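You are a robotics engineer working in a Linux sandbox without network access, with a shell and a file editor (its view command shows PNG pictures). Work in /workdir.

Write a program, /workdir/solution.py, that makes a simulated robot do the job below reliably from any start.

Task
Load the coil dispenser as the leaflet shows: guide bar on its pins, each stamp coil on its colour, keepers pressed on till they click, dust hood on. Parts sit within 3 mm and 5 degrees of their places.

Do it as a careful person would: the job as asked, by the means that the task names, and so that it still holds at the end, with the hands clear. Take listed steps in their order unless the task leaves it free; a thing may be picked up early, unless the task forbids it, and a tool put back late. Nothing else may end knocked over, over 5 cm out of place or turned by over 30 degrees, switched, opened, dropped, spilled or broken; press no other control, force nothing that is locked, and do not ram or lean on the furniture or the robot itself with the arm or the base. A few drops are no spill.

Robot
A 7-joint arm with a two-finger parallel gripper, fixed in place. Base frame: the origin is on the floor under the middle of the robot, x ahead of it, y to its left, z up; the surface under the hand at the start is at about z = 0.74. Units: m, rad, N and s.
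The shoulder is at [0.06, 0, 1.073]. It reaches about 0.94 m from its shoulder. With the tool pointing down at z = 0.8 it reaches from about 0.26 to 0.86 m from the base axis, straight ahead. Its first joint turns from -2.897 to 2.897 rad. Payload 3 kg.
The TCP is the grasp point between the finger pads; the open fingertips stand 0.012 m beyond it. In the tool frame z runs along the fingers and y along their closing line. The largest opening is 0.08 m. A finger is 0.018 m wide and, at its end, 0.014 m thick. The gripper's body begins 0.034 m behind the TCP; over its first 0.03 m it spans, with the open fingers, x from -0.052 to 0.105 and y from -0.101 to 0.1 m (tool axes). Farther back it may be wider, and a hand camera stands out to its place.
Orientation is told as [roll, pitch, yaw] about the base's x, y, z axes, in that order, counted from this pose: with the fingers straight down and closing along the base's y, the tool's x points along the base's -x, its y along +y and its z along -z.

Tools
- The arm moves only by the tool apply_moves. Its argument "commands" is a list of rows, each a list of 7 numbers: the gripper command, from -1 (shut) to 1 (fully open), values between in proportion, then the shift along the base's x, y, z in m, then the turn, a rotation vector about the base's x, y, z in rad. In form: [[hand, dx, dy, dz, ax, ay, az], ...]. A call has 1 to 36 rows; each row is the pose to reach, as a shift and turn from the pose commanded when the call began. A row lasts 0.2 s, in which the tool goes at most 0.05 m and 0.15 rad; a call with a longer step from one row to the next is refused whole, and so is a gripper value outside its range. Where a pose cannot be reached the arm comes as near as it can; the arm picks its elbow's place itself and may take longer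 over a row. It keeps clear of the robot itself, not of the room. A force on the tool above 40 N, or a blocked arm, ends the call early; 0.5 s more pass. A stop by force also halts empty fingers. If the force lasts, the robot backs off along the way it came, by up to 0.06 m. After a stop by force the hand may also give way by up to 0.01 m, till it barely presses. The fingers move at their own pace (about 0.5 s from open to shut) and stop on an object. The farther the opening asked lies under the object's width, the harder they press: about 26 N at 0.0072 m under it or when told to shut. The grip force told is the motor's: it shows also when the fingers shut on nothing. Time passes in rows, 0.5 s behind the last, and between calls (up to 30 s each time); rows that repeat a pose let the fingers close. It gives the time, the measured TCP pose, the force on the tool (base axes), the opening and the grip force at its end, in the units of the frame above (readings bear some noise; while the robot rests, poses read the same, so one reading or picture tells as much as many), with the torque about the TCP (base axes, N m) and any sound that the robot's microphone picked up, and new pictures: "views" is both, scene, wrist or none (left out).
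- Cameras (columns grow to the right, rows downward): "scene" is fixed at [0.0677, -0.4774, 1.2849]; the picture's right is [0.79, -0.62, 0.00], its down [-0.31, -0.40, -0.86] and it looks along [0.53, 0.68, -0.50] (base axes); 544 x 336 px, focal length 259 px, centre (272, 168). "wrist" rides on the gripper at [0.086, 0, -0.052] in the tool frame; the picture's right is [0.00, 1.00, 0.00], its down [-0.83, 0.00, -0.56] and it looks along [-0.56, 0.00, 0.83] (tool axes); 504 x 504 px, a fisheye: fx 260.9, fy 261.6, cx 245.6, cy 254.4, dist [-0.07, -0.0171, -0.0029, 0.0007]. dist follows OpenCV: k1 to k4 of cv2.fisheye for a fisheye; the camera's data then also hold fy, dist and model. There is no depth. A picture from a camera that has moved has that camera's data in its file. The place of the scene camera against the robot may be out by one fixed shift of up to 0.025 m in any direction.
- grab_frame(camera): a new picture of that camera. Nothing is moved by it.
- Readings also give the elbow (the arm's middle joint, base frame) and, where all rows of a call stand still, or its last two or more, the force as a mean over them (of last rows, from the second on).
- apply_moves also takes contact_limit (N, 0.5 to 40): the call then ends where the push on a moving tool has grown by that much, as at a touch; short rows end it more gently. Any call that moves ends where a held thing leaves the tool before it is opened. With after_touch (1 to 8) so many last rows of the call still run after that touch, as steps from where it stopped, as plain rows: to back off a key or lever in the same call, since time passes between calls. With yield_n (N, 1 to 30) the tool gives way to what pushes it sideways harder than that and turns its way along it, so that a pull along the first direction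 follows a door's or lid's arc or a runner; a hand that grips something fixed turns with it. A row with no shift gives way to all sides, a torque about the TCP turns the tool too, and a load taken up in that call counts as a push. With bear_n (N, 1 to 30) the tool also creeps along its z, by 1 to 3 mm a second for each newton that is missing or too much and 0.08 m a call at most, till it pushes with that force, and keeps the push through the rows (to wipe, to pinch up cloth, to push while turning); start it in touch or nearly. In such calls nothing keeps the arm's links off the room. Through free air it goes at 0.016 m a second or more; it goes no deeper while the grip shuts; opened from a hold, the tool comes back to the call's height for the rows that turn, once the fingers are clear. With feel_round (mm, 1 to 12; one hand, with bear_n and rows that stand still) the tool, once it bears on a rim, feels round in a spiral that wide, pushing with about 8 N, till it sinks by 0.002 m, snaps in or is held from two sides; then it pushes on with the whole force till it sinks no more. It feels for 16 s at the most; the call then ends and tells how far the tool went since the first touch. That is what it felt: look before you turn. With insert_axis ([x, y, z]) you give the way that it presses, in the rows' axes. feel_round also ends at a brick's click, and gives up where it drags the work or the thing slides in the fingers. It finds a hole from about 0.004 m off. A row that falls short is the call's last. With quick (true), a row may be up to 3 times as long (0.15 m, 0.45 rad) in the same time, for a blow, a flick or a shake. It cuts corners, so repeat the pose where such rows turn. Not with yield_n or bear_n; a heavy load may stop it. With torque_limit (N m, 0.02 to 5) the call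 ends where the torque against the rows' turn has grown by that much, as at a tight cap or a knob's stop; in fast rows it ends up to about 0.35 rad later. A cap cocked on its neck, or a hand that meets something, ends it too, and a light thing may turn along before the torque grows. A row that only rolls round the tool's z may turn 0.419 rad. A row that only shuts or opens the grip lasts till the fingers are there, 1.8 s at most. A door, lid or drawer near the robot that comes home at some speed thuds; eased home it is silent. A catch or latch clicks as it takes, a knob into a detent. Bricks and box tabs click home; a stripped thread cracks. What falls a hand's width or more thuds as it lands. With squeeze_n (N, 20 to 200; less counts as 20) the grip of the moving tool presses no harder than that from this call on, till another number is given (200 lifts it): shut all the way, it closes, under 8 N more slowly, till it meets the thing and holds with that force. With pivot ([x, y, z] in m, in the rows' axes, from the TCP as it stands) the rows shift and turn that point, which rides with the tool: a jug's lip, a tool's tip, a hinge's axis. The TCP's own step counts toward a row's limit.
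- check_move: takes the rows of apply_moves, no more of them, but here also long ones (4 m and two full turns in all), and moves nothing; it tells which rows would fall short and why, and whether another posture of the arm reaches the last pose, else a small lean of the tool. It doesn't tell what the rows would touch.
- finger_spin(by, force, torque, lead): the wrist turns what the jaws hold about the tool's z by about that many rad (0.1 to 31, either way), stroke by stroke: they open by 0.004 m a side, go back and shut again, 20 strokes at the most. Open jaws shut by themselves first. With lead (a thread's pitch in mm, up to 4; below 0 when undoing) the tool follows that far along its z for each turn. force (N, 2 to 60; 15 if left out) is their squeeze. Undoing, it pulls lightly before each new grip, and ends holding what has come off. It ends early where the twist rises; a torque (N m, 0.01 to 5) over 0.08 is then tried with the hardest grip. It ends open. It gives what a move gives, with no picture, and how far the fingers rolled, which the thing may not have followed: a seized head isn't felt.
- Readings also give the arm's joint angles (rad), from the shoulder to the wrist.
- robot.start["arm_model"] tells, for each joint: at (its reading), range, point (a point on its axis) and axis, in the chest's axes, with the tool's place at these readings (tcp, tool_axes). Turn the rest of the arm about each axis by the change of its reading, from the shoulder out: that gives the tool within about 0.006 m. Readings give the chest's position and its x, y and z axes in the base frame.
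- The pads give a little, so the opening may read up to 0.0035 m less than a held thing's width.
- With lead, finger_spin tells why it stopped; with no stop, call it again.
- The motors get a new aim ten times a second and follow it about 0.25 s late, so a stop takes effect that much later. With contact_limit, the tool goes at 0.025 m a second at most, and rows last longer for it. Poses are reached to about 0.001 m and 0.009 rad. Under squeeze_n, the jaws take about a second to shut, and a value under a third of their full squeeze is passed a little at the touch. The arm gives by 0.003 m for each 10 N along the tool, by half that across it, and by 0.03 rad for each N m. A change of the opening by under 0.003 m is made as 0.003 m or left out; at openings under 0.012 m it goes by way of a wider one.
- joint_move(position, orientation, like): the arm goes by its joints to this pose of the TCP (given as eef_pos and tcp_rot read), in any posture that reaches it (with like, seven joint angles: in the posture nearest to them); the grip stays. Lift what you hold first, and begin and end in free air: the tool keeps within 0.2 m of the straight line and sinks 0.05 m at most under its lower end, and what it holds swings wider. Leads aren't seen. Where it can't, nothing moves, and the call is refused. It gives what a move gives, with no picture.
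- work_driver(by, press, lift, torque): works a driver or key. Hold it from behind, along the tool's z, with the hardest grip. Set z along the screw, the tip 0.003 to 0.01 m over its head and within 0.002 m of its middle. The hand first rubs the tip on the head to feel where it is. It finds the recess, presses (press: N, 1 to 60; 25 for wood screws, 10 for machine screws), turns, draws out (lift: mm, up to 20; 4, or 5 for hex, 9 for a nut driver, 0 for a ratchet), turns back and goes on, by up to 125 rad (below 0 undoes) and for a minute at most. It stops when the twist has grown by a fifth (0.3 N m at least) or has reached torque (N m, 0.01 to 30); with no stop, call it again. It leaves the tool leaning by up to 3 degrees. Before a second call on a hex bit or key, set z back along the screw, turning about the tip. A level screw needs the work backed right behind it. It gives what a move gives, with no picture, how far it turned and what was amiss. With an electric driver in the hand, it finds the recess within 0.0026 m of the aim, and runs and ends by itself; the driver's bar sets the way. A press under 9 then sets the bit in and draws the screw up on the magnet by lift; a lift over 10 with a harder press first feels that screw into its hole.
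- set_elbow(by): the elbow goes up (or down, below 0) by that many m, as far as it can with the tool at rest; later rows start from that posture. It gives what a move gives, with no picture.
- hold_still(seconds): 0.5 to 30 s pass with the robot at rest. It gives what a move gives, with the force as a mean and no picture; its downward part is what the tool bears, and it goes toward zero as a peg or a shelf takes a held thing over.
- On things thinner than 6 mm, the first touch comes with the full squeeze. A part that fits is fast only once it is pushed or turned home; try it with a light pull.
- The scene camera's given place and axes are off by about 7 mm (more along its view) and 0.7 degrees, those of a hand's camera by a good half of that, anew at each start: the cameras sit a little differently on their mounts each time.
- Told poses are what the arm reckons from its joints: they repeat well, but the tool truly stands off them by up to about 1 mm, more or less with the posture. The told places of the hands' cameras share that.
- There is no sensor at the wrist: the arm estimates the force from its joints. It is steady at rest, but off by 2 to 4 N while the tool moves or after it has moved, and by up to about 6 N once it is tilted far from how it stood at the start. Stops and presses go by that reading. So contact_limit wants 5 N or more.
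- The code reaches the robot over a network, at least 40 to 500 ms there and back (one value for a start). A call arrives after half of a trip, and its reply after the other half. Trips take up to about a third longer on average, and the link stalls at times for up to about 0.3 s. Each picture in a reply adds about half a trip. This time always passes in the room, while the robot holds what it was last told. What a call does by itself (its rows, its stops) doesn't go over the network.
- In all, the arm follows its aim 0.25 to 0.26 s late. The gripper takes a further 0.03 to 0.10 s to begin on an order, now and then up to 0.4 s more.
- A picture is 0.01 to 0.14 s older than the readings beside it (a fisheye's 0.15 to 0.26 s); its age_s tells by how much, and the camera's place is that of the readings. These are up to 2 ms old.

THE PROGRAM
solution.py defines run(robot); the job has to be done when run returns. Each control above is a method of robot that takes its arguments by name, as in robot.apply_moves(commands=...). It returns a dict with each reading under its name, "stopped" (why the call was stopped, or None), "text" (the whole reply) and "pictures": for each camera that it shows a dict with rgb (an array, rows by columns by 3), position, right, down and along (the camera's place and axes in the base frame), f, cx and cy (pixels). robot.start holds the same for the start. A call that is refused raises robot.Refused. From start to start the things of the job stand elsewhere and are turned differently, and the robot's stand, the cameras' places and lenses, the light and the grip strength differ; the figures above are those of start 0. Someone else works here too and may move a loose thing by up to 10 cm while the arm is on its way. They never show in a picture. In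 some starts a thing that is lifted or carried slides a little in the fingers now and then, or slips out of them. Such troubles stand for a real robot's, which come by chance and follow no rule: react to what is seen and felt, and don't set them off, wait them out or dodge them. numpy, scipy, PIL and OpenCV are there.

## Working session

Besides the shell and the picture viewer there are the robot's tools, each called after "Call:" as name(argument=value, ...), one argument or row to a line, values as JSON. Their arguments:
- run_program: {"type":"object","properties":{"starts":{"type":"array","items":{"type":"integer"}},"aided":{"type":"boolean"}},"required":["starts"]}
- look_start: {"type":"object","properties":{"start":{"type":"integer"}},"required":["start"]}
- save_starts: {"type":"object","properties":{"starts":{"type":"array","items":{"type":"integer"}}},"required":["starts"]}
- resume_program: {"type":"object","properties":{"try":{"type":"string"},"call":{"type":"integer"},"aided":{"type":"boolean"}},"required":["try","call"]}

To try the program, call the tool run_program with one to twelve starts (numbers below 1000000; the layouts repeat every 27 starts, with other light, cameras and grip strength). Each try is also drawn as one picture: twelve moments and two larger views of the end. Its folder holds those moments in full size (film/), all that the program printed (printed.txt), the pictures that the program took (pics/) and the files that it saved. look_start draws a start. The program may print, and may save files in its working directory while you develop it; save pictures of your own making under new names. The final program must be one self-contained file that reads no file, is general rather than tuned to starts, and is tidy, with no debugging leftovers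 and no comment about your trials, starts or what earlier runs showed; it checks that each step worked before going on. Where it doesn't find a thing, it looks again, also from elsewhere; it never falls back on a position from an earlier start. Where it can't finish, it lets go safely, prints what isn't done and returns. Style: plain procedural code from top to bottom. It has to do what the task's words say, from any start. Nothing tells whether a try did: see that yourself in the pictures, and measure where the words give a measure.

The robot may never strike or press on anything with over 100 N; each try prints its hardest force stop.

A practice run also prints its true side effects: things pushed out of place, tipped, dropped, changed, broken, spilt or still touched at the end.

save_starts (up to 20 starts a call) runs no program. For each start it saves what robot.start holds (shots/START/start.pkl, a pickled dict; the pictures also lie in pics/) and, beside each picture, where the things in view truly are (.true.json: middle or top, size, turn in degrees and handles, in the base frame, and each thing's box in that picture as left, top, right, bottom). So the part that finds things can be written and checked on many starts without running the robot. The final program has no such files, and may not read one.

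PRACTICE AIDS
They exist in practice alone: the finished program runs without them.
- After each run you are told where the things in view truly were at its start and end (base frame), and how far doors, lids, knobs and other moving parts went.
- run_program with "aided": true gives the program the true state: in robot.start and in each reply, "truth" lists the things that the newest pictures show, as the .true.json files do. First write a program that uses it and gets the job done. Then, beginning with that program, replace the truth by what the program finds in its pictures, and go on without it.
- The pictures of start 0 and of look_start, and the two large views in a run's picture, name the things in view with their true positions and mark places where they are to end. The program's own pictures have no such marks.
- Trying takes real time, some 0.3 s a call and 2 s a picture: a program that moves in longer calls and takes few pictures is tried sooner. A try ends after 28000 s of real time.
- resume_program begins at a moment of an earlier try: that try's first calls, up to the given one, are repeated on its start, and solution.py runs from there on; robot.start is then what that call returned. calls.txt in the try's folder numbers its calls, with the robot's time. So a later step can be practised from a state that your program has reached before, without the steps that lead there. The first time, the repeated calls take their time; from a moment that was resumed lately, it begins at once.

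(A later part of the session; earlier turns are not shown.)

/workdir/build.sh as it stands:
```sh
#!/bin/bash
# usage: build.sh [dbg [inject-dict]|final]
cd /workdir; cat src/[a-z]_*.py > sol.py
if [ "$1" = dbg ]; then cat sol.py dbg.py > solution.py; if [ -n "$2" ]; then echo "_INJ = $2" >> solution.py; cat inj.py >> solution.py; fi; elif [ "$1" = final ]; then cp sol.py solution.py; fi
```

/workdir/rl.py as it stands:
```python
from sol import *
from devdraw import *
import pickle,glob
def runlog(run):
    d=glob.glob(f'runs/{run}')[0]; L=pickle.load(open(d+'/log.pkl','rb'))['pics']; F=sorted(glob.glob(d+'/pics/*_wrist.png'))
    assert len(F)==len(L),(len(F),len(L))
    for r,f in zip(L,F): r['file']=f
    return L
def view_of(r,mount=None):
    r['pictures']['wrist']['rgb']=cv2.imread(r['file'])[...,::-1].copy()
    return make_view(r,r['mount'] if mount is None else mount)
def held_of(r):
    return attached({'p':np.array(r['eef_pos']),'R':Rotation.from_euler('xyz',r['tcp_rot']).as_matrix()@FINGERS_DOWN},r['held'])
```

```bash
cd /workdir && ./build.sh dbg && cat dbg.py && cat lg.sh && cat t_fall.py
```

```text
# ================================================================ development logging
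import pickle as _pickle, time as _time, traceback as _tb
_L = {'f': None, 'depth': 0, 'pics': [], 'n': 0, 'job': None, 'fits': []}
np.set_printoptions(precision=1, suppress=True, linewidth=200)
def _log(text):
    if _L['f'] is None: _L['f'] = open('log.txt', 'w')
    _L['f'].write('  ' * _L['depth'] + text + '\n'); _L['f'].flush()
def _ps(p): return '[%.1f %.1f %.1f | %.1f %.1f %.1f]' % (*(1000 * p[:3]), *np.degrees(p[3:]))
def _ts(t): return '%s (%.1f %.1f %.1f) yaw %.1f m%.2f n%d s%.2f' % (t['kind'], *(1000 * t['p']), np.degrees(heading(t['R'][:, 0])), t.get('match', 0), t.get('points', 0), t.get('score', 0))
_note = note
def note(job, reading):
    _note(job, reading); _L['job'] = job
    if reading.get('pictures'):
        _L['pics'].append({**{k: v for k, v in reading.items() if k != 'pictures'}, 'call': _L['n'], 'mount': job['mount'].copy(), 'held': job['held'],
                           'things': {k: dict(v) for k, v in job['things'].items()},
                           'pictures': {k: {a: b for a, b in v.items() if a != 'rgb'} for k, v in reading['pictures'].items()}})
def _arm(job):
    AM = _L['am']; q = job['reading']['joint angles']
    P = np.array(AM['point']); A = np.array(AM['axis'])
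    for j in range(7):
        R = turn(A[j] * (q[j] - AM['at'][j])); P[j+1:] = (P[j+1:] - P[j]) @ R.T + P[j]; A[j+1:] = A[j+1:] @ R.T
    o = ' q3 %.2f q5 %.2f' % (q[2], q[4])
    if 'wall' in job['things']:
        C = P[5] + [0, 0, 1.0728] + np.outer([0.08, 0.065, 0.055, 0.045, 0.02, 0], A[5]) - np.outer(0.05 * np.arange(6), A[4])
        g = distance(job['things']['wall'], C).min() - 0.055
        if g < 0.06: o += ' SILL %.0f (model %.0f)' % (1000 * g, 1000 * (distance(job['things']['wall'], forearm(job['pose'])).min() - 0.055))
    return o
_send = send
def send(job, poses, **options):
    _L['n'] += 1
    try: return _send(job, poses, **options)
    finally:
        r = job['reading']
        _log('#%d t%.0f %d rows %s -> %s err %.1f F%s w%.1f %s %s %s%s' % (_L['n'], r.get('clock', 0), len(poses), options or '', _ps(job['pose']), 1000 * misfit(job['pose'], poses[-1]),
             np.array(r['contact_force']), 1000 * r['width'], (r['stopped'] or '')[:70], r.get('heard') or '', 'SHORT ' * ('out of reach' in r['text']), (' pic%d' % (len(_L['pics']) - 1) if 'views' in options else '') + _arm(job) + (' ' + r['text'][-200:].replace('\n', ' ') if 'feel_round' in options else '')))
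_fit = fit
def fit(thing, views, others=(), spread=ON_TABLE, mount=None):
    out = _fit(thing, views, others, spread, mount)
    if not _L.get('quiet'):
        d = relative(thing, out)
        _log('fit %s d%s r%s %s' % (_ts(out), 1000 * d['p'], np.degrees(Rotation.from_matrix(d['R']).as_rotvec()), '' if mount is None else 1000 * mount))
    return out
def _wrap(name, quiet=False, show=None):
    inner = globals()[name]
    def outer(*a, **k):
        t0 = _time.process_time(); label = name + ' ' + ' '.join(x for x in a if isinstance(x, str))
        if not quiet: _log(label)
        was = _L.get('quiet'); _L['quiet'] = was or quiet; _L['depth'] += 1
        try: out = inner(*a, **k)
        except Exception as e:
            _log('!! %r' % e); raise
        finally: _L['depth'] -= 1; _L['quiet'] = was
        if show: _log('%s: %s (%.1fs)' % (label, 'None' if out is None else show(out, *a), _time.process_time() - t0))
        return out
    globals()[name] = outer
for _n in ('find_base', 'calibrate', 'survey', 'locate', 'pick_up', 'set_down', 'line_up', 'press_home', 'mount', 'is_seated', 'load', 'track_held', 'untwist_arm'):
    if _n in globals(): _wrap(_n)
_wrap('find', True, lambda o, *a: _ts(o))
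_wrap('find_fallen', True, lambda o, *a: _ts(o) + ' axis %s fallen %s' % (100 * o['R'][:, 2], o['fallen']))
_wrap('find_leaflet', True, lambda o, *a: _ts(o)); _wrap('find_wall', True, lambda o, *a: _ts(o))
_wrap('plan_grasp', True, lambda g, part, obs, *a: '%s w%.0f final %s gap %.1f' % (_ps(g['pose']), 1000 * g['opening'], g['final'], 1000 * room(g['pose'], hand_points(g['opening']), obs)))
_wrap('plan_shove', True, lambda o, *a: _ps(o['pose']) + _ps(o['end'])); _wrap('plan_set_down', True, lambda o, *a: _ps(o)); _wrap('plan_seat', True, lambda o, *a: _ps(o))
_run = run
def run(robot):
    t0 = _time.time(); _L['am'] = robot.start['arm_model']
    try: _run(robot)
    except Exception: print(_tb.format_exc()[-(60 if 'dev stop' in _tb.format_exc() else 500):])
    _pickle.dump({'pics': _L['pics'], 'clutter': _L['job'].get('clutter')}, open('log.pkl', 'wb'))
    print('calls %d pics %d real %.0fs cpu %.0fs' % (_L['n'], len(_L['pics']), _time.time() - t0, _time.process_time()))
#!/bin/bash
# lg.sh run pattern before after
grep -n -m${5:-1} -B${3:-6} -A${4:-6} -- "$2" runs/$1/log.txt | sed 's/stopped in row [0-9]*: //; s/the force on the tool changed by as much as was a.\{0,4\}/TOUCH/; s/  */ /g; s/{.contact_limit.: /c/; s/{.views.: .wrist.}//' | cut -c1-${W:-190}
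from rl import *
import re,sys,time,os
def cases(run):
    out=[];pics=[]
    for l in open(f'runs/{run}/log.txt'):
        if 'locate ' in l: pics=[]
        m=re.search(r' pic(\d+)',l)
        if m: pics.append(int(m.group(1)))
        m=re.search(r'find_fallen ([a-z ]+):',l)
        if m: out.append((run,m.group(1),pics[-4:])); pics=[]
    return out
_c={}
def case_data(c):
    run,name,pics=c
    if run not in _c: _c.clear(); _c[run]=runlog(run)
    L=_c[run]; V=[view_of(L[i]) for i in pics]; T=L[min(pics[-1]+1,len(L)-1)]['things']
    return V,[t for n,t in T.items() if n!=name],np.array(L[pics[-1]]['eef_pos'])
if __name__=='__main__':
    C=[c for r in sys.argv[1].split(',') for d in sorted(glob.glob('runs/'+r)) for c in cases(os.path.basename(d))]
    sel=eval(sys.argv[2]) if len(sys.argv)>2 else range(len(C)); ims=[]
    for i in sel:
        c=C[i]; V,O,m=case_data(c); t0=time.time(); k=find_fallen(c[1],V,O,m)
        print(i,*c,'%.1fs'%(time.time()-t0),k and (np.round(k['p']*1000,1).tolist(),np.round(k['R'][:,2],2).tolist(),round(float(k['match']),2),k['fallen'],round(1000*(lowest(k)-TABLE),1)))
        if k is None: ims+=[cv2.resize(np.clip(v['image'],0,255).astype(np.uint8)[:400,52:452],(190,190),interpolation=cv2.INTER_AREA) for v in V]
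        elif len(sys.argv)<4: ims+=[overlay(v,[dict(k,solids=[dict(k['solids'][0],edges='tfs')]+k['solids'][1:]*(k['kind'] in('bar','hood')))],k={'keeper':3,'coil':1.8}.get(k['kind'],.65),size=(190,190),gain=1.3) for v in V]
        ims+=[np.zeros((190,190,3),np.uint8)]*(4-len(V))
    print(len(C)); len(sys.argv)<4 and show(ims,8)
```

Call:
run_program(
  starts=[108,109,110,111,112,113,114,115,116],
)

```text
start 108: the program ran to its end; ended at 289 s after 156 calls; force stops 0; side effects: none; picture: runs/025_start108/film.png
truly, at the start (base frame, m): coil dispenser base middle [0.581, -0.037, 0.766], turned -98.0 degrees; guide bar middle [0.491, 0.134, 0.745], turned -14.0 degrees; dust hood middle [0.528, -0.229, 0.774], turned 161.0 degrees; red stamp coil middle [0.731, 0.27, 0.752], turned 145.0 degrees; blue stamp coil middle [0.681, -0.061, 0.752], turned 15.0 degrees; green stamp coil middle [0.777, 0.031, 0.752], turned -135.0 degrees; coil keeper middle [0.6, 0.27, 0.746], turned -58.0 degrees; coil keeper middle [0.712, 0.099, 0.746], turned 112.0 degrees; star type middle [0.605, -0.38, 0.752], turned -86.0 degrees; letter l type middle [0.665, -0.38, 0.752], turned 88.0 degrees; letter r type middle [0.605, -0.445, 0.752], turned 88.0 degrees
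truly, at the end (base frame, m): coil dispenser base middle [0.582, -0.037, 0.766], turned -98.0 degrees; guide bar middle [0.558, -0.034, 0.763], turned -99.0 degrees; dust hood middle [0.582, -0.037, 0.786], turned 81.0 degrees; red stamp coil middle [0.599, 0.019, 0.771], turned 127.0 degrees; blue stamp coil middle [0.59, -0.039, 0.771], turned 101.0 degrees; green stamp coil middle [0.581, -0.096, 0.771], turned -83.0 degrees; coil keeper middle [0.589, -0.038, 0.789], turned -14.0 degrees; coil keeper middle [0.581, -0.096, 0.789], turned 112.0 degrees; coil keeper middle [0.598, 0.019, 0.789], turned 126.0 degrees; star type middle [0.605, -0.38, 0.752], turned -86.0 degrees
The dispenser is loaded.
calls 153 pics 36 real 417s cpu 62s

start 109: the program ran to its end; ended at 291 s after 152 calls; force stops 0; side effects: none; picture: runs/025_start109/film.png
truly, at the start (base frame, m): coil dispenser base middle [0.464, 0.348, 0.766], turned -133.0 degrees; guide bar middle [0.679, 0.4, 0.745], turned 179.0 degrees; dust hood middle [0.693, 0.233, 0.774], turned 39.0 degrees; red stamp coil middle [0.403, 0.726, 0.752], turned 97.0 degrees; blue stamp coil middle [0.378, 0.401, 0.752], turned -144.0 degrees; green stamp coil middle [0.417, 0.546, 0.752], turned -56.0 degrees; coil keeper middle [0.619, 0.482, 0.746], turned -136.0 degrees; coil keeper middle [0.441, 0.64, 0.746], turned 12.0 degrees; coil keeper middle [0.502, 0.651, 0.746], turned -44.0 degrees
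truly, at the end (base frame, m): coil dispenser base middle [0.464, 0.348, 0.766], turned -133.0 degrees; guide bar middle [0.447, 0.365, 0.763], turned -133.0 degrees; dust hood middle [0.465, 0.348, 0.786], turned 47.0 degrees; red stamp coil middle [0.51, 0.385, 0.771], turned 177.0 degrees; blue stamp coil middle [0.471, 0.343, 0.771], turned -132.0 degrees; green stamp coil middle [0.431, 0.301, 0.771], turned -55.0 degrees; coil keeper middle [0.431, 0.3, 0.789], turned -134.0 degrees; coil keeper middle [0.51, 0.385, 0.789], turned 14.0 degrees; coil keeper middle [0.47, 0.343, 0.789], turned -42.0 degrees
The dispenser is loaded.
calls 149 pics 36 real 402s cpu 64s

start 110: the program ran to its end; ended at 286 s after 148 calls; force stops 0; side effects: none; picture: runs/025_start110/film.png
truly, at the start (base frame, m): coil dispenser base middle [0.558, 0.448, 0.766], turned -44.0 degrees; guide bar middle [0.46, 0.354, 0.745], turned -12.0 degrees; dust hood middle [0.687, 0.235, 0.774], turned -131.0 degrees; red stamp coil middle [0.349, 0.54, 0.752], turned 97.0 degrees; blue stamp coil middle [0.419, 0.607, 0.752], turned 119.0 degrees; green stamp coil middle [0.347, 0.667, 0.752], turned -28.0 degrees; coil keeper middle [0.414, 0.507, 0.746], turned -13.0 degrees; coil keeper middle [0.568, 0.55, 0.746], turned 16.0 degrees; coil keeper middle [0.371, 0.452, 0.746], turned 60.0 degrees
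truly, at the end (base frame, m): coil dispenser base middle [0.558, 0.448, 0.766], turned -44.0 degrees; guide bar middle [0.542, 0.431, 0.763], turned -43.0 degrees; dust hood middle [0.559, 0.449, 0.786], turned -43.0 degrees; red stamp coil middle [0.522, 0.495, 0.771], turned 99.0 degrees; blue stamp coil middle [0.564, 0.455, 0.771], turned 121.0 degrees; green stamp coil middle [0.605, 0.415, 0.771], turned -42.0 degrees; coil keeper middle [0.564, 0.454, 0.789], turned -11.0 degrees; coil keeper middle [0.522, 0.494, 0.789], turned -61.0 degrees; coil keeper middle [0.606, 0.414, 0.789], turned 61.0 degrees
The dispenser is loaded.
calls 147 pics 36 real 427s cpu 73s

start 111: the program ran to its end; ended at 425 s after 184 calls; force stops 0; side effects: none; picture: runs/025_start111/film.png
truly, at the start (base frame, m): coil dispenser base middle [0.69, -0.058, 0.766], turned -74.0 degrees; guide bar middle [0.792, -0.079, 0.745], turned 84.0 degrees; dust hood middle [0.713, -0.301, 0.774], turned -91.0 degrees; red stamp coil middle [0.578, -0.13, 0.752], turned -94.0 degrees; blue stamp coil middle [0.651, 0.256, 0.752], turned -11.0 degrees; green stamp coil middle [0.693, 0.18, 0.752], turned 102.0 degrees; coil keeper middle [0.591, -0.04, 0.746], turned 41.0 degrees; coil keeper middle [0.719, 0.262, 0.746], turned -46.0 degrees; coil keeper middle [0.826, 0.213, 0.746], turned -113.0 degrees; star type middle [0.605, -0.43, 0.752], turned -86.0 degrees; letter r type middle [0.605, -0.495, 0.752], turned 88.0 degrees; letter l type middle [0.665, -0.43, 0.752], turned 88.0 degrees
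truly, at the end (base frame, m): coil dispenser base middle [0.673, -0.005, 0.766], turned -74.0 degrees; guide bar middle [0.651, -0.012, 0.763], turned 106.0 degrees; dust hood middle [0.674, -0.005, 0.786], turned -74.0 degrees; red stamp coil middle [0.665, 0.053, 0.771], turned -92.0 degrees; blue stamp coil middle [0.681, -0.002, 0.771], turned -94.0 degrees; green stamp coil middle [0.697, -0.058, 0.771], turned 103.0 degrees; coil keeper middle [0.697, -0.059, 0.789], turned -31.0 degrees; coil keeper middle [0.665, 0.053, 0.789], turned -64.0 degrees; coil keeper middle [0.681, -0.003, 0.789], turned -175.0 degrees
The dispenser is loaded.
calls 177 pics 39 real 547s cpu 102s

start 112: the program ran to its end; ended at 1018 s after 358 calls; force stops 0; side effects: none; picture: runs/025_start112/film.png
truly, at the start (base frame, m): coil dispenser base middle [0.502, 0.317, 0.766], turned -167.0 degrees; guide bar middle [0.629, 0.461, 0.745], turned -42.0 degrees; dust hood middle [0.722, 0.248, 0.774], turned 15.0 degrees; red stamp coil middle [0.504, 0.558, 0.752], turned 149.0 degrees; blue stamp coil middle [0.46, 0.779, 0.752], turned 175.0 degrees; green stamp coil middle [0.367, 0.469, 0.752], turned -121.0 degrees; coil keeper middle [0.677, 0.506, 0.746], turned 37.0 degrees; coil keeper middle [0.437, 0.579, 0.746], turned -128.0 degrees; coil keeper middle [0.45, 0.643, 0.746], turned 21.0 degrees
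truly, at the end (base frame, m): coil dispenser base middle [0.502, 0.317, 0.766], turned -167.0 degrees; guide bar middle [0.496, 0.341, 0.763], turned 13.0 degrees; dust hood middle [0.722, 0.248, 0.774], turned 15.0 degrees; red stamp coil middle [0.56, 0.322, 0.771], turned 147.0 degrees; blue stamp coil middle [0.378, 0.79, 0.752], turned 174.0 degrees; green stamp coil middle [0.367, 0.469, 0.752], turned -121.0 degrees; coil keeper middle [0.677, 0.506, 0.746], turned 37.0 degrees; coil keeper middle [0.437, 0.579, 0.746], turned -128.0 degrees; coil keeper middle [0.45, 0.643, 0.746], turned 21.0 degrees
blue coil: the fingers did not close on it properly
blue coil: the fingers did not close on it properly
blue coil: the fingers did not close on it properly
blue coil: the fingers did not close on it properly
blue coil: the fingers did not close on it properly
blue coil: the fingers did not close on it properly
blue coil: the fingers did not close on it properly
blue coil: the fingers did not close on it properly
blue coil: the fingers did not close on it properly
blue coil: the fingers did not close on it properly
blue coil: the fingers did not close on it properly
blue coil: the fingers did not close on it properly
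blue coil: the fingers did not close on it properly
blue coil: the fingers did not close on it properly
Stopped: the blue coil could not be mounted.
Not mounted: blue coil, green coil, red keeper, blue keeper, green keeper, hood
calls 348 pics 114 real 916s cpu 287s

start 113: the program ran to its end; ended at 399 s after 201 calls; force stops 0; side effects: none; picture: runs/025_start113/film.png
truly, at the start (base frame, m): coil dispenser base middle [0.587, -0.003, 0.766], turned 34.0 degrees; guide bar middle [0.751, 0.046, 0.745], turned 85.0 degrees; dust hood middle [0.62, -0.235, 0.774], turned 7.0 degrees; red stamp coil middle [0.713, 0.17, 0.752], turned -103.0 degrees; blue stamp coil middle [0.52, 0.304, 0.752], turned 105.0 degrees; green stamp coil middle [0.514, 0.144, 0.752], turned -57.0 degrees; coil keeper middle [0.632, 0.152, 0.746], turned 79.0 degrees; coil keeper middle [0.748, 0.332, 0.746], turned -113.0 degrees; coil keeper middle [0.841, 0.328, 0.746], turned 77.0 degrees
truly, at the end (base frame, m): coil dispenser base middle [0.616, -0.052, 0.766], turned 54.0 degrees; guide bar middle [0.635, -0.066, 0.763], turned -127.0 degrees; dust hood middle [0.616, -0.052, 0.786], turned 53.0 degrees; red stamp coil middle [0.575, -0.094, 0.771], turned -89.0 degrees; blue stamp coil middle [0.609, -0.047, 0.771], turned 118.0 degrees; green stamp coil middle [0.644, -0.001, 0.771], turned -37.0 degrees; coil keeper middle [0.609, -0.047, 0.789], turned 77.0 degrees; coil keeper middle [0.644, -0.001, 0.789], turned -75.0 degrees; coil keeper middle [0.575, -0.094, 0.789], turned 81.0 degrees; star type middle [0.605, -0.33, 0.752], turned -86.0 degrees; letter l type middle [0.665, -0.33, 0.752], turned 88.0 degrees; letter r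 type middle [0.605, -0.395, 0.752], turned 88.0 degrees; figure nine type middle [0.725, -0.33, 0.752], turned -85.0 degrees
green coil: it could not be lined up with its seat
The dispenser is loaded.
calls 198 pics 54 real 534s cpu 94s

start 114: the program ran to its end; ended at 480 s after 180 calls; force stops 0; side effects: none; picture: runs/025_start114/film.png
truly, at the start (base frame, m): coil dispenser base middle [0.684, 0.009, 0.766], turned -100.0 degrees; guide bar middle [0.788, 0.01, 0.745], turned -86.0 degrees; dust hood middle [0.663, -0.196, 0.774], turned 149.0 degrees; red stamp coil middle [0.694, 0.368, 0.752], turned 23.0 degrees; blue stamp coil middle [0.862, 0.326, 0.752], turned -149.0 degrees; green stamp coil middle [0.569, 0.258, 0.752], turned 106.0 degrees; coil keeper middle [0.7, 0.171, 0.746], turned 79.0 degrees; coil keeper middle [0.531, 0.163, 0.746], turned 71.0 degrees; coil keeper middle [0.725, 0.254, 0.746], turned 40.0 degrees; star type middle [0.605, -0.33, 0.752], turned -86.0 degrees; letter r type middle [0.605, -0.395, 0.752], turned 88.0 degrees
truly, at the end (base frame, m): coil dispenser base middle [0.684, 0.009, 0.766], turned -100.0 degrees; guide bar middle [0.661, 0.014, 0.763], turned -100.0 degrees; dust hood middle [0.685, 0.008, 0.786], turned 80.0 degrees; red stamp coil middle [0.703, 0.065, 0.771], turned -91.0 degrees; blue stamp coil middle [0.693, 0.007, 0.771], turned 116.0 degrees; green stamp coil middle [0.682, -0.05, 0.771], turned 106.0 degrees; coil keeper middle [0.692, 0.008, 0.789], turned 94.0 degrees; coil keeper middle [0.682, -0.049, 0.789], turned 70.0 degrees; coil keeper middle [0.702, 0.065, 0.789], turned 38.0 degrees; star type middle [0.605, -0.33, 0.752], turned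 -86.0 degrees; letter l type middle [0.665, -0.33, 0.752], turned 88.0 degrees
The dispenser is loaded.
calls 178 pics 37 real 763s cpu 251s

start 115: the program ran to its end; ended at 287 s after 110 calls; force stops 0; side effects: none; picture: runs/025_start115/film.png
truly, at the start (base frame, m): coil dispenser base middle [0.654, -0.095, 0.766], turned -94.0 degrees; guide bar middle [0.753, -0.061, 0.745], turned -107.0 degrees; dust hood middle [0.613, -0.285, 0.774], turned -165.0 degrees; red stamp coil middle [0.759, 0.092, 0.752], turned 155.0 degrees; blue stamp coil middle [0.501, 0.105, 0.752], turned -49.0 degrees; green stamp coil middle [0.478, -0.068, 0.752], turned 109.0 degrees; coil keeper middle [0.916, 0.219, 0.746], turned -100.0 degrees; coil keeper middle [0.565, -0.135, 0.746], turned -143.0 degrees; coil keeper middle [0.697, 0.179, 0.746], turned 43.0 degrees
truly, at the end (base frame, m): coil dispenser base middle [0.654, -0.095, 0.766], turned -94.0 degrees; guide bar middle [0.631, -0.094, 0.763], turned -94.0 degrees; dust hood middle [0.613, -0.285, 0.774], turned -165.0 degrees; red stamp coil middle [0.667, -0.038, 0.771], turned 71.0 degrees; blue stamp coil middle [0.663, -0.095, 0.771], turned -133.0 degrees; green stamp coil middle [0.659, -0.153, 0.771], turned 107.0 degrees; coil keeper middle [0.916, 0.219, 0.746], turned -100.0 degrees; coil keeper middle [0.565, -0.135, 0.746], turned -143.0 degrees; coil keeper middle [0.666, -0.038, 0.789], turned 40.0 degrees; dispenser leaflet middle [0.907, -0.079, 0.873], turned -89.0 degrees
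blue keeper: there is no free way for the hand
blue keeper: there is no free way for the hand
blue keeper: there is no free way for the hand
blue keeper: there is no free way for the hand
blue keeper: there is no free way for the hand
blue keeper: there is no free way for the hand
blue keeper: there is no free way for the hand
blue keeper: there is no free way for the hand
blue keeper: there is no free way for the hand
blue keeper: there is no free way for the hand
blue keeper: there is no free way for the hand
blue keeper: there is no free way for the hand
blue keeper: there is no free way for the hand
blue keeper: there is no free way for the hand
Stopped: the blue keeper could not be mounted.
Not mounted: blue keeper, green keeper, hood
calls 107 pics 28 real 695s cpu 266s

start 116: the program ran to its end; ended at 348 s after 170 calls; force stops 0; side effects: none; picture: runs/025_start116/film.png
truly, at the start (base frame, m): coil dispenser base middle [0.6, -0.105, 0.766], turned 175.0 degrees; guide bar middle [0.781, -0.034, 0.745], turned 76.0 degrees; dust hood middle [0.701, -0.246, 0.774], turned -5.0 degrees; red stamp coil middle [0.602, 0.022, 0.752], turned -179.0 degrees; blue stamp coil middle [0.606, 0.189, 0.752], turned -172.0 degrees; green stamp coil middle [0.876, 0.269, 0.752], turned -127.0 degrees; coil keeper middle [0.792, 0.287, 0.746], turned 114.0 degrees; coil keeper middle [0.608, 0.098, 0.746], turned -148.0 degrees; coil keeper middle [0.704, 0.102, 0.746], turned -108.0 degrees
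truly, at the end (base frame, m): coil dispenser base middle [0.552, -0.046, 0.766], turned 175.0 degrees; guide bar middle [0.553, -0.023, 0.763], turned -5.0 degrees; dust hood middle [0.552, -0.046, 0.786], turned -5.0 degrees; red stamp coil middle [0.609, -0.06, 0.771], turned 100.0 degrees; blue stamp coil middle [0.551, -0.055, 0.771], turned -172.0 degrees; green stamp coil middle [0.494, -0.049, 0.771], turned -125.0 degrees; coil keeper middle [0.609, -0.06, 0.789], turned 89.0 degrees; coil keeper middle [0.493, -0.049, 0.789], turned -148.0 degrees; coil keeper middle [0.551, -0.054, 0.789], turned -108.0 degrees; star type middle [0.605, -0.38, 0.752], turned -86.0 degrees
truly, parts that move: slop pail handle turns from 93 (shut) to -93 (open) degrees: 93 at the start, 93 to 93 on the way, 93 at the end
The dispenser is loaded.
calls 165 pics 38 real 444s cpu 68s
```

```bash
cd /workdir && ./lg.sh 025_start112 "did not close" 40 30 | cut -c1-170
```

```text
83- fit keeper (449.5 641.9 740.0) yaw 0.0 m0.87 n49 s0.32 d[ 1.1 1.4 -0. ] r[-0. 0. 0.] 
84- plan_grasp : [503.5 557.5 764.0 | 0.0 0.0 15.0] w53 final True gap 38.9 (0.0s)
85- #42 t110 1 rows -> [503.2 557.6 848.9 | -0.1 0.0 15.2] err 0.4 F[-0.3 0.5 1.3] w53.0 q3 0.26 q5 -0.24
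86- #43 t115 17 rows c9} -> [503.8 557.7 764.3 | 0.0 -0.1 15.2] err 0.5 F[ 1.2 -1.3 2.3] w53.0 q3 0.22 q5 -0.26
87- #44 t116 1 rows -> [503.6 557.3 763.8 | -0.1 0.0 15.2] err 0.4 F[ 1.6 -1.3 1.4] w42.1 q3 0.22 q5 -0.26
88- #45 t118 3 rows -> [503.1 557.6 825.9 | -0.1 0.0 15.2] err 0.6 F[ 0.2 0.5 -0.8] w42.1 q3 0.24 q5 -0.24
89- mount red coil
90- line_up red coil
91- plan_seat red coil: [559.5 321.9 782.0 | 0.0 0.0 13.1] (0.0s)
92- #46 t120 7 rows -> [559.6 322.6 826.2 | 0.3 0.1 13.2] err 0.8 F[1.7 1.6 0. ] w42.1 q3 0.22 q5 -0.18
93- #47 t121 1 rows  -> [559.8 322.4 826.1 | 0.2 0.1 13.1] err 0.5 F[ 1.5 1.4 -0.2] w42.1 pic16 q3 0.22 q5 -0.18
94- track_held 
95- fit coil (560.0 322.7 802.3) yaw 13.1 m0.90 n65 s0.34 d[0.3 0.2 0.2] r[-0.1 -0.4 0. ] 
96- fit base (501.2 317.1 740.2) yaw -166.9 m0.87 n276 s0.39 d[-0.1 -0.5 0.2] r[ 0. -0. 0.1] 
97- plan_seat red coil: [559.4 322.3 781.8 | 0.1 0.4 13.1] (0.0s)
98- #48 t122 1 rows -> [559.8 322.4 826.1 | 0.2 0.1 13.1] err 0.6 F[ 1.5 1.4 -0.2] w42.1 q3 0.22 q5 -0.18
99- #49 t125 10 rows c8} -> [559.9 322.3 781.7 | 0.0 0.2 13.0] err 1.5 F[-0.7 1.4 3.8] w42.1 q3 0.21 q5 -0.24
100- #50 t126 1 rows -> [560.0 322.1 781.6 | 0.0 0.2 13.0] err 1.2 F[-0.9 1. 0.5] w53.0 q3 0.21 q5 -0.24
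101- #51 t128 3 rows -> [559.3 321.5 835.6 | 0.0 0.2 13.0] err 1.0 F[ 1.5 0.1 -0.6] w53.0 q3 0.24 q5 -0.20
102- is_seated red coil
103- #52 t129 1 rows  -> [559.4 321.6 835.6 | 0.0 0.2 13.0] err 0.7 F[ 1.5 0.1 -0.7] w53.0 pic17 q3 0.24 q5 -0.20
104- fit base (501.0 316.9 740.1) yaw -166.8 m0.83 n324 s0.39 d[0.2 0.1 0.1] r[-0. 0. 0.] 
105- fit coil (559.6 322.3 758.0) yaw -166.8 m0.79 n81 s0.00 d[-0.2 0.1 0. ] r[-0.1 -0.1 0. ] 
106-load blue coil
107- untwist_arm 
108- pick_up blue coil
109- plan_grasp : [458.4 770.5 762.7 | 0.0 35.0 235.0] w60 final False gap 15.2 (4.4s)
110- #53 t135 1 rows -> [559.3 321.6 835.6 | 0.0 0.2 13.0] err 0.1 F[ 1.5 0.1 -0.8] w60.1 q3 0.24 q5 -0.20
111- #54 t140 20 rows -> [497.5 513.3 841.9 | 0.2 15.6 143.8] err 0.9 F[ 2.1 1. -0.5] w60.1 q3 0.50 q5 -0.79
112- #55 t143 14 rows -> [453.6 647.5 847.3 | -0.1 26.2 235.0] err 0.5 F[ 0.8 -0.5 -0.2] w60.1 q3 0.70 q5 -1.16
113- #56 t145 4 rows -> [459.4 770.3 848.7 | -0.2 35.1 235.1] err 1.4 F[1. 2.1 1.6] w60.1 q3 0.66 q5 -1.15
114- #57 t146 1 rows  -> [458.2 771.0 847.6 | -0.2 35.3 235.2] err 0.8 F[0. 1.5 0.2] w60.1 pic18 q3 0.66 q5 -1.16
115- fit coil (460.0 778.5 740.0) yaw -0.0 m0.91 n81 s0.17 d[ 2.2 2.7 -0. ] r[ 0. 0. -0.] 
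116- fit keeper (449.5 641.9 740.0) yaw 0.0 m0.00 n13 s0.32 d[0. 0. 0.] r[0. 0. 0.] 
117- find green keeper: None (0.0s)
118- plan_grasp : [460.6 773.2 762.7 | 0.0 35.0 235.0] w60 final False gap 14.9 (2.0s)
119- #58 t149 1 rows -> [460.0 773.1 847.2 | -0.2 35.2 235.2] err 0.9 F[-0.6 1.5 -0.1] w60.1 q3 0.66 q5 -1.15
120- #59 t153 17 rows c9} -> [460.3 772.5 762.4 | -0.2 35.3 235.2] err 0.9 F[-0.5 2.6 1.5] w60.1 q3 0.62 q5 -1.14
121- #60 t154 1 rows -> [459.8 772.9 762.2 | 0.1 35.1 234.8] err 0.9 F[-0.6 2.2 0.7] w0.0 q3 0.61 q5 -1.14
122- #61 t156 1 rows -> [459.9 772.9 762.2 | 0.1 35.1 234.8] err 0.7 F[-0.6 2.2 0.7] w60.1 q3 0.61 q5 -1.14
123: !! RuntimeError('the fingers did not close on it properly')
124- #62 t157 4 rows -> [460.5 772.9 839.6 | 0.2 35.1 234.7] err 0.9 F[-1.6 1.4 0.2] w60.1 q3 0.63 q5 -1.12
125- untwist_arm 
126- #63 t159 4 rows -> [455.4 649.4 840.0 | 0.0 26.5 234.6] err 0.6 F[0.4 1.7 1.2] w60.1 q3 0.68 q5 -1.16
127- #64 t164 20 rows -> [444.8 410.0 923.8 | -0.0 9.1 104.2] err 0.5 F[0.5 1.4 0.2] w60.1 q3 0.58 q5 -0.40
128- #65 t167 11 rows -> [439.3 277.9 970.2 | -0.2 -0.3 32.2] err 0.5 F[0.4 0.2 0.4] w60.1 q3 0.48 q5 0.06
129- pick_up blue coil
130- plan_grasp : [460.6 773.2 762.7 | 0.0 35.0 235.0] w60 final False gap 14.9 (4.3s)
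131- #66 t177 20 rows -> [450.0 518.1 891.5 | 0.0 16.8 163.0] err 0.7 F[ 0.9 -1.3 -0.6] w60.1 q3 0.50 q5 -0.76
132- #67 t180 11 rows -> [455.1 649.1 847.7 | 0.1 26.5 235.1] err 0.5 F[0.3 0.8 0. ] w60.1 q3 0.62 q5 -1.08
133- #68 t182 4 rows -> [460.2 773.1 847.8 | -0.2 34.7 235.2] err 0.6 F[-0.9 3. 1.3] w60.1 q3 0.59 q5 -1.05
134- #69 t183 1 rows  -> [460.3 773.1 847.7 | -0.0 34.9 235.1] err 0.2 F[-0.9 2.4 1.1] w60.1 pic19 q3 0.59 q5 -1.05
135- fit coil (460.0 775.2 740.0) yaw -0.0 m0.05 n83 s0.17 d[-0. -3.2 0. ] r[0. 0. 0.] 
136- find blue coil: None (0.0s)
137- locate blue coil
138- #70 t187 16 rows -> [408.7 456.5 900.2 | 0.1 -5.6 162.3] err 0.6 F[0.8 0.8 0.5] w60.1 q3 0.79 q5 -0.33
139- #71 t189 5 rows -> [378.9 635.8 900.5 | 0.3 -11.5 162.3] err 0.7 F[ 1.3 -0.1 0.9] w60.1 q3 0.72 q5 -0.38 SILL 58 (model 30)
140- #72 t190 1 rows  -> [378.3 635.8 900.1 | 0.1 -11.5 162.3] err 0.3 F[1.5 0.3 0.6] w60.1 pic20 q3 0.72 q5 -0.38 SILL 58 (model 30)
141- #73 t195 20 rows -> [531.9 468.8 899.8 | 0.2 -11.4 18.4] err 0.4 F[0.1 1.5 0.9] w60.1 q3 0.05 q5 -0.21
142- #74 t197 10 rows -> [608.4 384.7 899.9 | 0.1 -11.7 -53.8] err 0.4 F[0.1 0.9 1.9] w60.1 q3 -0.24 q5 -0.09
143- #75 t198 1 rows  -> [608.2 385.0 899.7 | 0.1 -11.7 -53.5] err 0.5 F[0.2 0.9 2. ] w60.1 pic21 q3 -0.24 q5 -0.09
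144- #76 t201 9 rows -> [608.3 384.7 900.1 | 0.0 -11.5 9.6] err 0.4 F[0.1 0.4 1.9] w60.1 q3 0.01 q5 -0.17
145- #77 t202 1 rows  -> [608.3 384.7 900.3 | 0.0 -11.5 9.4] err 0.4 F[-0.2 0.2 1.7] w60.1 pic22 q3 0.01 q5 -0.17
146- #78 t204 9 rows -> [608.7 385.0 899.6 | -0.2 -11.5 72.6] err 0.5 F[-0.4 1. 0.4] w60.1 q3 0.38 q5 -0.12
147- #79 t205 1 rows  -> [608.8 384.9 899.7 | -0.2 -11.5 72.4] err 0.4 F[-0.3 1. 0.5] w60.1 pic23 q3 0.38 q5 -0.12
148- #80 t208 9 rows -> [608.7 384.7 900.3 | -0.2 -11.3 135.5] err 0.5 F[-0.4 -0.8 0.1] w60.1 q3 0.62 q5 -0.23
149- #81 t209 1 rows  -> [608.7 384.7 900.4 | -0.2 -11.3 135.3] err 0.5 F[-0.4 -0.7 0.2] w60.1 pic24 q3 0.62 q5 -0.23
150- fit base (501.3 316.6 740.1) yaw -166.9 m0.86 n238 s0.39 d[-0.2 0.4 0.1] r[-0. -0. -0.1] 
151- find_fallen blue coil: coil (383.1 84.1 755.8) yaw -1.0 m0.72 n57 s0.00 axis [-28.9 -29.2 91.2] fallen True (12.8s)
152- plan_grasp : [378.2 79.1 778.3 | 0.0 0.0 44.0] w53 final False gap 136.7 (0.1s)
153- #82 t226 14 rows -> [378.3 78.9 862.9 | 0.2 -0.1 43.8] err 0.6 F[1.2 0. 1.9] w53.0 q3 0.47 q5 0.25
```

```bash
cd /workdir && ./lg.sh 025_start115 "no free way" 36 14 | cut -c1-170; echo; ./lg.sh 025_start113 "could not be lined" 44 6 | cut -c1-170
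```

```text
195- is_seated green coil
196- #92 t233 1 rows  -> [658.5 -152.2 837.1 | -0.1 0.2 -93.9] err 0.6 F[-0.9 -1.4 -2.1] w52.6 pic25 q3 -0.14 q5 0.13
197- fit base (654.6 -94.7 739.8) yaw -93.8 m0.76 n341 s0.39 d[-0. -0.1 -0.2] r[-0. 0. -0.] 
198- fit coil (659.4 -150.7 759.0) yaw -93.8 m0.77 n81 s0.00 d[-2.5 0.5 1. ] r[-0. -0.2 0. ] 
199-load red keeper
200- untwist_arm 
201- pick_up red keeper
202- plan_grasp : [696.6 179.1 754.5 | 0.0 0.0 -90.0] w31 final True gap 43.1 (0.0s)
203- #93 t235 9 rows -> [696.9 179.7 840.1 | 0.2 0.0 -90.0] err 0.9 F[ 1.1 -2.1 -1.3] w30.7 q3 -0.08 q5 0.07 SILL 39 (model 44)
204- #94 t236 1 rows  -> [696.6 179.6 839.8 | 0.2 0.1 -90.0] err 0.4 F[-0.3 -1.5 -1. ] w30.7 pic26 q3 -0.07 q5 0.07 SILL 39 (model 44)
205- fit keeper (697.1 179.0 740.0) yaw 0.0 m0.82 n48 s0.32 d[ 0.5 -0.1 -0. ] r[ 0. 0. -0.] 
206- plan_grasp : [697.1 179.0 754.5 | 0.0 0.0 -90.0] w31 final True gap 42.7 (0.0s)
207- #95 t237 1 rows -> [696.7 179.6 839.8 | 0.2 0.1 -90.0] err 0.8 F[-0.3 -1.5 -1. ] w30.7 q3 -0.07 q5 0.07 SILL 39 (model 44)
208- #96 t241 18 rows c9} -> [696.9 179.0 754.3 | 0.2 0.1 -90.0] err 0.4 F[-0.8 -0.4 0.2] w30.7 q3 -0.04 q5 0.06
209- #97 t242 1 rows -> [696.9 179.0 754.3 | 0.2 0.1 -90.0] err 0.3 F[-0.8 -0.5 0.2] w20.8 q3 -0.04 q5 0.06
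210- #98 t243 3 rows -> [696.7 178.5 817.1 | 0.2 0.1 -90.0] err 0.8 F[-1.4 0.1 -1.6] w21.0 q3 -0.06 q5 0.06 SILL 43 (model 46)
211- mount red keeper
212- line_up red keeper
213- plan_seat red keeper: [666.5 -37.4 797.5 | 0.0 0.0 -93.8] (0.0s)
214- #99 t245 6 rows -> [667.0 -37.8 816.5 | -0.1 0.0 -93.9] err 0.7 F[0.3 0.1 0.3] w21.0 q3 -0.12 q5 0.12
215- #100 t246 1 rows  -> [666.9 -37.5 816.6 | 0.0 -0.1 -93.9] err 0.4 F[-0.3 0.7 0.7] w21.0 pic27 q3 -0.12 q5 0.12
216- track_held 
217- fit keeper (667.1 -37.7 802.4) yaw -93.9 m0.86 n23 s0.32 d[0.2 0.2 0.3] r[0. 0.9 0. ] 
218- fit base (655.1 -95.5 739.8) yaw -93.7 m0.83 n177 s0.39 d[ 0.7 0.5 -0.2] r[-0. 0. 0.1] 
219- plan_seat red keeper: [666.6 -37.7 797.2 | -0.0 -0.9 -93.7] (0.0s)
220- #101 t247 1 rows -> [666.7 -37.5 815.5 | 0.1 -0.6 -93.9] err 0.8 F[ 0. -0.4 0. ] w21.0 q3 -0.13 q5 0.11
221- #102 t249 5 rows c8} -> [667.0 -37.4 798.5 | 0.0 -1.2 -93.9] err 2.9 F[-1.7 -1.8 2.3] w21.0 TOUCH q3 -0.14 q5 0.10
222- press_home 
223- #103 t251 8 rows {'bear_n': 16} -> [666.3 -37.3 797.3 | 0.1 -1.1 -93.9] err 1.4 F[-7.3 -2. 14.2] w21.0 snap q3 -0.13 q5 0.11
224- #104 t252 1 rows -> [666.3 -37.4 797.2 | 0.1 -1.1 -93.9] err 0.1 F[-3.6 -2.2 6. ] w21.0 q3 -0.13 q5 0.11
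225- #105 t253 1 rows -> [666.3 -37.5 797.2 | 0.2 -1.0 -94.0] err 0.2 F[-0.6 -2.6 0.4] w30.9 q3 -0.13 q5 0.11
226- #106 t254 2 rows -> [666.2 -38.2 834.7 | 0.2 -1.0 -93.5] err 2.8 F[-2.2 -2.5 -3.3] w30.9 q3 -0.15 q5 0.10
227-load blue keeper
228- untwist_arm 
229- pick_up blue keeper
230- plan_grasp : [907.4 243.5 757.5 | 0.0 40.0 185.0] w80 final False gap 5.1 (6.2s)
231: !! RuntimeError('there is no free way for the hand')
232- untwist_arm 
233- pick_up blue keeper
234- plan_grasp : [907.4 243.5 757.5 | 0.0 40.0 185.0] w80 final False gap 5.1 (6.4s)
235- !! RuntimeError('there is no free way for the hand')
236- untwist_arm 
237- pick_up blue keeper
238- plan_grasp : [907.4 243.5 757.5 | 0.0 40.0 185.0] w80 final False gap 5.1 (5.3s)
239- !! RuntimeError('there is no free way for the hand')
240- untwist_arm 
241- pick_up blue keeper
242- plan_grasp : [907.4 243.5 757.5 | 0.0 40.0 185.0] w80 final False gap 5.1 (7.2s)
243- !! RuntimeError('there is no free way for the hand')
244- untwist_arm 
245- pick_up blue keeper

148- fit coil (513.2 143.2 739.9) yaw 0.0 m0.87 n87 s0.36 d[-0.4 -0. -0.1] r[-0. 0. -0.] 
149- plan_grasp : [513.2 143.2 764.0 | 0.0 0.0 40.0] w53 final True gap 73.0 (0.0s)
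150- #74 t161 1 rows -> [513.4 143.0 849.1 | 0.1 -0.1 39.6] err 0.5 F[-2. 0.6 0.1] w52.9 q3 0.52 q5 -0.26
151- #75 t165 18 rows c9} -> [513.5 143.2 763.6 | 0.1 -0.1 39.7] err 0.6 F[-2.6 -0.8 -1.5] w52.9 q3 0.31 q5 -0.50
152- #76 t167 1 rows -> [513.4 143.2 763.6 | 0.1 -0.1 39.7] err 0.4 F[-2.6 -0.9 -1.7] w42.8 q3 0.31 q5 -0.50
153- #77 t168 3 rows -> [512.6 143.0 826.3 | 0.0 0.0 39.6] err 0.8 F[-1.1 -2. -1.7] w42.8 q3 0.49 q5 -0.36
154- mount green coil
155- line_up green coil
156- plan_seat green coil: [662.2 -31.8 782.0 | 0.0 0.0 40.4] (0.0s)
157- #78 t170 6 rows -> [662.4 -31.7 825.9 | 0.3 -0.1 40.6] err 0.4 F[-2.2 -1.7 0.9] w42.0 q3 0.39 q5 -0.34
158- #79 t171 1 rows  -> [662.4 -32.1 825.7 | 0.3 -0.1 40.6] err 0.5 F[-1.2 -1.2 -0.9] w42.0 pic24 q3 0.39 q5 -0.34
159- track_held 
160- fit coil (662.2 -32.3 802.8) yaw 40.6 m0.55 n64 s0.36 d[-0.3 -0.1 1.1] r[-0.1 -3.2 0. ] 
161- fit base (623.6 -75.4 740.1) yaw 40.4 m0.80 n261 s0.48 d[ 0.3 -0.1 0.1] r[ 0. 0. -0.] 
162- plan_seat green coil: [663.7 -30.6 780.8 | 0.1 3.2 40.4] (0.0s)
163- #80 t172 1 rows -> [663.5 -30.5 825.2 | -0.2 3.2 40.5] err 0.5 F[-1.7 0.2 -1.5] w42.0 q3 0.36 q5 -0.38
164- #81 t173 1 rows  -> [663.6 -30.7 825.0 | 0.0 3.2 40.5] err 0.2 F[-1.6 -0.2 -1.4] w42.0 pic25 q3 0.36 q5 -0.37
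165- track_held 
166- fit coil (664.0 -30.2 801.4) yaw 40.5 m0.49 n64 s0.36 d[ 2.2 0.2 -0.7] r[-0.1 -1.7 0. ] 
167- fit base (623.7 -75.3 740.1) yaw 40.4 m0.77 n273 s0.48 d[ 0.1 -0. 0.1] r[ 0. 0. -0.] 
168- plan_seat green coil: [662.8 -31.7 781.6 | 0.1 4.8 40.4] (0.0s)
169- #82 t174 1 rows -> [663.2 -31.5 825.9 | 0.1 4.8 40.5] err 0.6 F[-0.5 -0.4 -1.6] w42.0 q3 0.35 q5 -0.38
170- #83 t175 1 rows  -> [662.8 -31.2 826.0 | 0.0 4.9 40.5] err 0.6 F[ 0.3 1.3 -1.3] w42.0 pic26 q3 0.35 q5 -0.38
171- track_held 
172- fit coil (663.1 -30.7 801.1) yaw 40.5 m0.49 n64 s0.36 d[ 0.6 0.1 -1.4] r[-0. 1.9 -0. ] 
173- fit base (623.8 -75.5 740.1) yaw 40.4 m0.78 n290 s0.48 d[-0.1 -0.2 0.1] r[0. 0. 0.] 
174- plan_seat green coil: [661.9 -32.8 782.9 | 0.1 3.0 40.4] (0.0s)
175- #84 t176 1 rows -> [661.8 -32.3 827.1 | 0.2 3.0 40.5] err 0.6 F[ 0.7 -0.4 -2.6] w42.0 q3 0.36 q5 -0.36
176- #85 t177 1 rows  -> [661.9 -32.6 827.1 | 0.3 3.0 40.5] err 0.3 F[ 0.4 -1.3 -2.9] w42.0 pic27 q3 0.36 q5 -0.36
177- track_held 
178- fit coil (663.6 -31.0 805.7) yaw 40.5 m0.42 n60 s0.36 d[ 1. -0.1 3.5] r[ 0. -2.7 0. ] 
179- fit base (623.6 -75.4 740.2) yaw 40.4 m0.78 n288 s0.48 d[-0. 0.2 0.2] r[ 0. 0. -0.] 
180- plan_seat green coil: [661.6 -32.6 779.5 | 0.1 5.7 40.4] (0.0s)
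181- #86 t178 1 rows -> [663.2 -33.5 826.5 | 0.0 5.6 40.4] err 3.5 F[-2.2 1.3 3.5] w42.0 q3 0.35 q5 -0.38
182- #87 t179 1 rows  -> [663.2 -33.5 826.5 | 0.0 5.7 40.4] err 0.1 F[-1.7 1. 2.8] w42.0 pic28 q3 0.35 q5 -0.38
183- track_held 
184- fit coil (665.9 -31.1 808.3) yaw 40.4 m0.41 n58 s0.36 d[ 2.3 -0. 3.2] r[-0. -1.7 0. ] 
185- fit base (623.8 -75.4 740.2) yaw 40.4 m0.78 n313 s0.48 d[ 0.1 -0.1 0.2] r[ 0. 0. -0.] 
186- plan_seat green coil: [660.5 -33.8 776.3 | 0.1 7.4 40.4] (0.0s)
187- #88 t180 1 rows -> [661.9 -33.9 826.0 | -0.3 7.2 40.4] err 5.9 F[-2.5 -1.6 15.9] w42.0 q3 0.34 q5 -0.40
188- #89 t181 1 rows  -> [661.9 -33.8 826.0 | -0.3 7.2 40.3] err 0.2 F[-2.3 -1.5 15.6] w42.0 pic29 q3 0.34 q5 -0.40
189- track_held 
190- fit coil (662.5 -33.3 811.4) yaw 40.3 m0.47 n57 s0.36 d[-2.3 0. 3.7] r[-0. -0.9 -0. ] 
191- fit base (623.7 -75.4 740.1) yaw 40.4 m0.78 n309 s0.48 d[-0.1 0. 0.1] r[ 0. 0. -0.] 
192: !! RuntimeError('it could not be lined up with its seat')
193- !! RuntimeError('it could not be lined up with its seat')
194- set_down green coil
195- plan_set_down : [644.5 84.2 754.7 | 0.0 8.3 53.3] (2.4s)
196- #90 t185 3 rows -> [641.8 84.1 807.9 | 0.6 8.7 53.0] err 9.2 F[-1.4 -1. -2.4] w41.6 q3 0.38 q5 -0.46
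197- #91 t187 11 rows c8} -> [643.6 84.9 781.6 | 0.3 8.5 53.1] err 28.5 F[-1. -0.5 -0.2] w41.6 TOUCH q3 0.38 q5 -0.51
198- #92 t188 1 rows -> [643.6 84.8 781.5 | 0.3 8.5 53.1] err 0.1 F[-0.9 -0.8 -1.1] w52.6 q3 0.38 q5 -0.51
```

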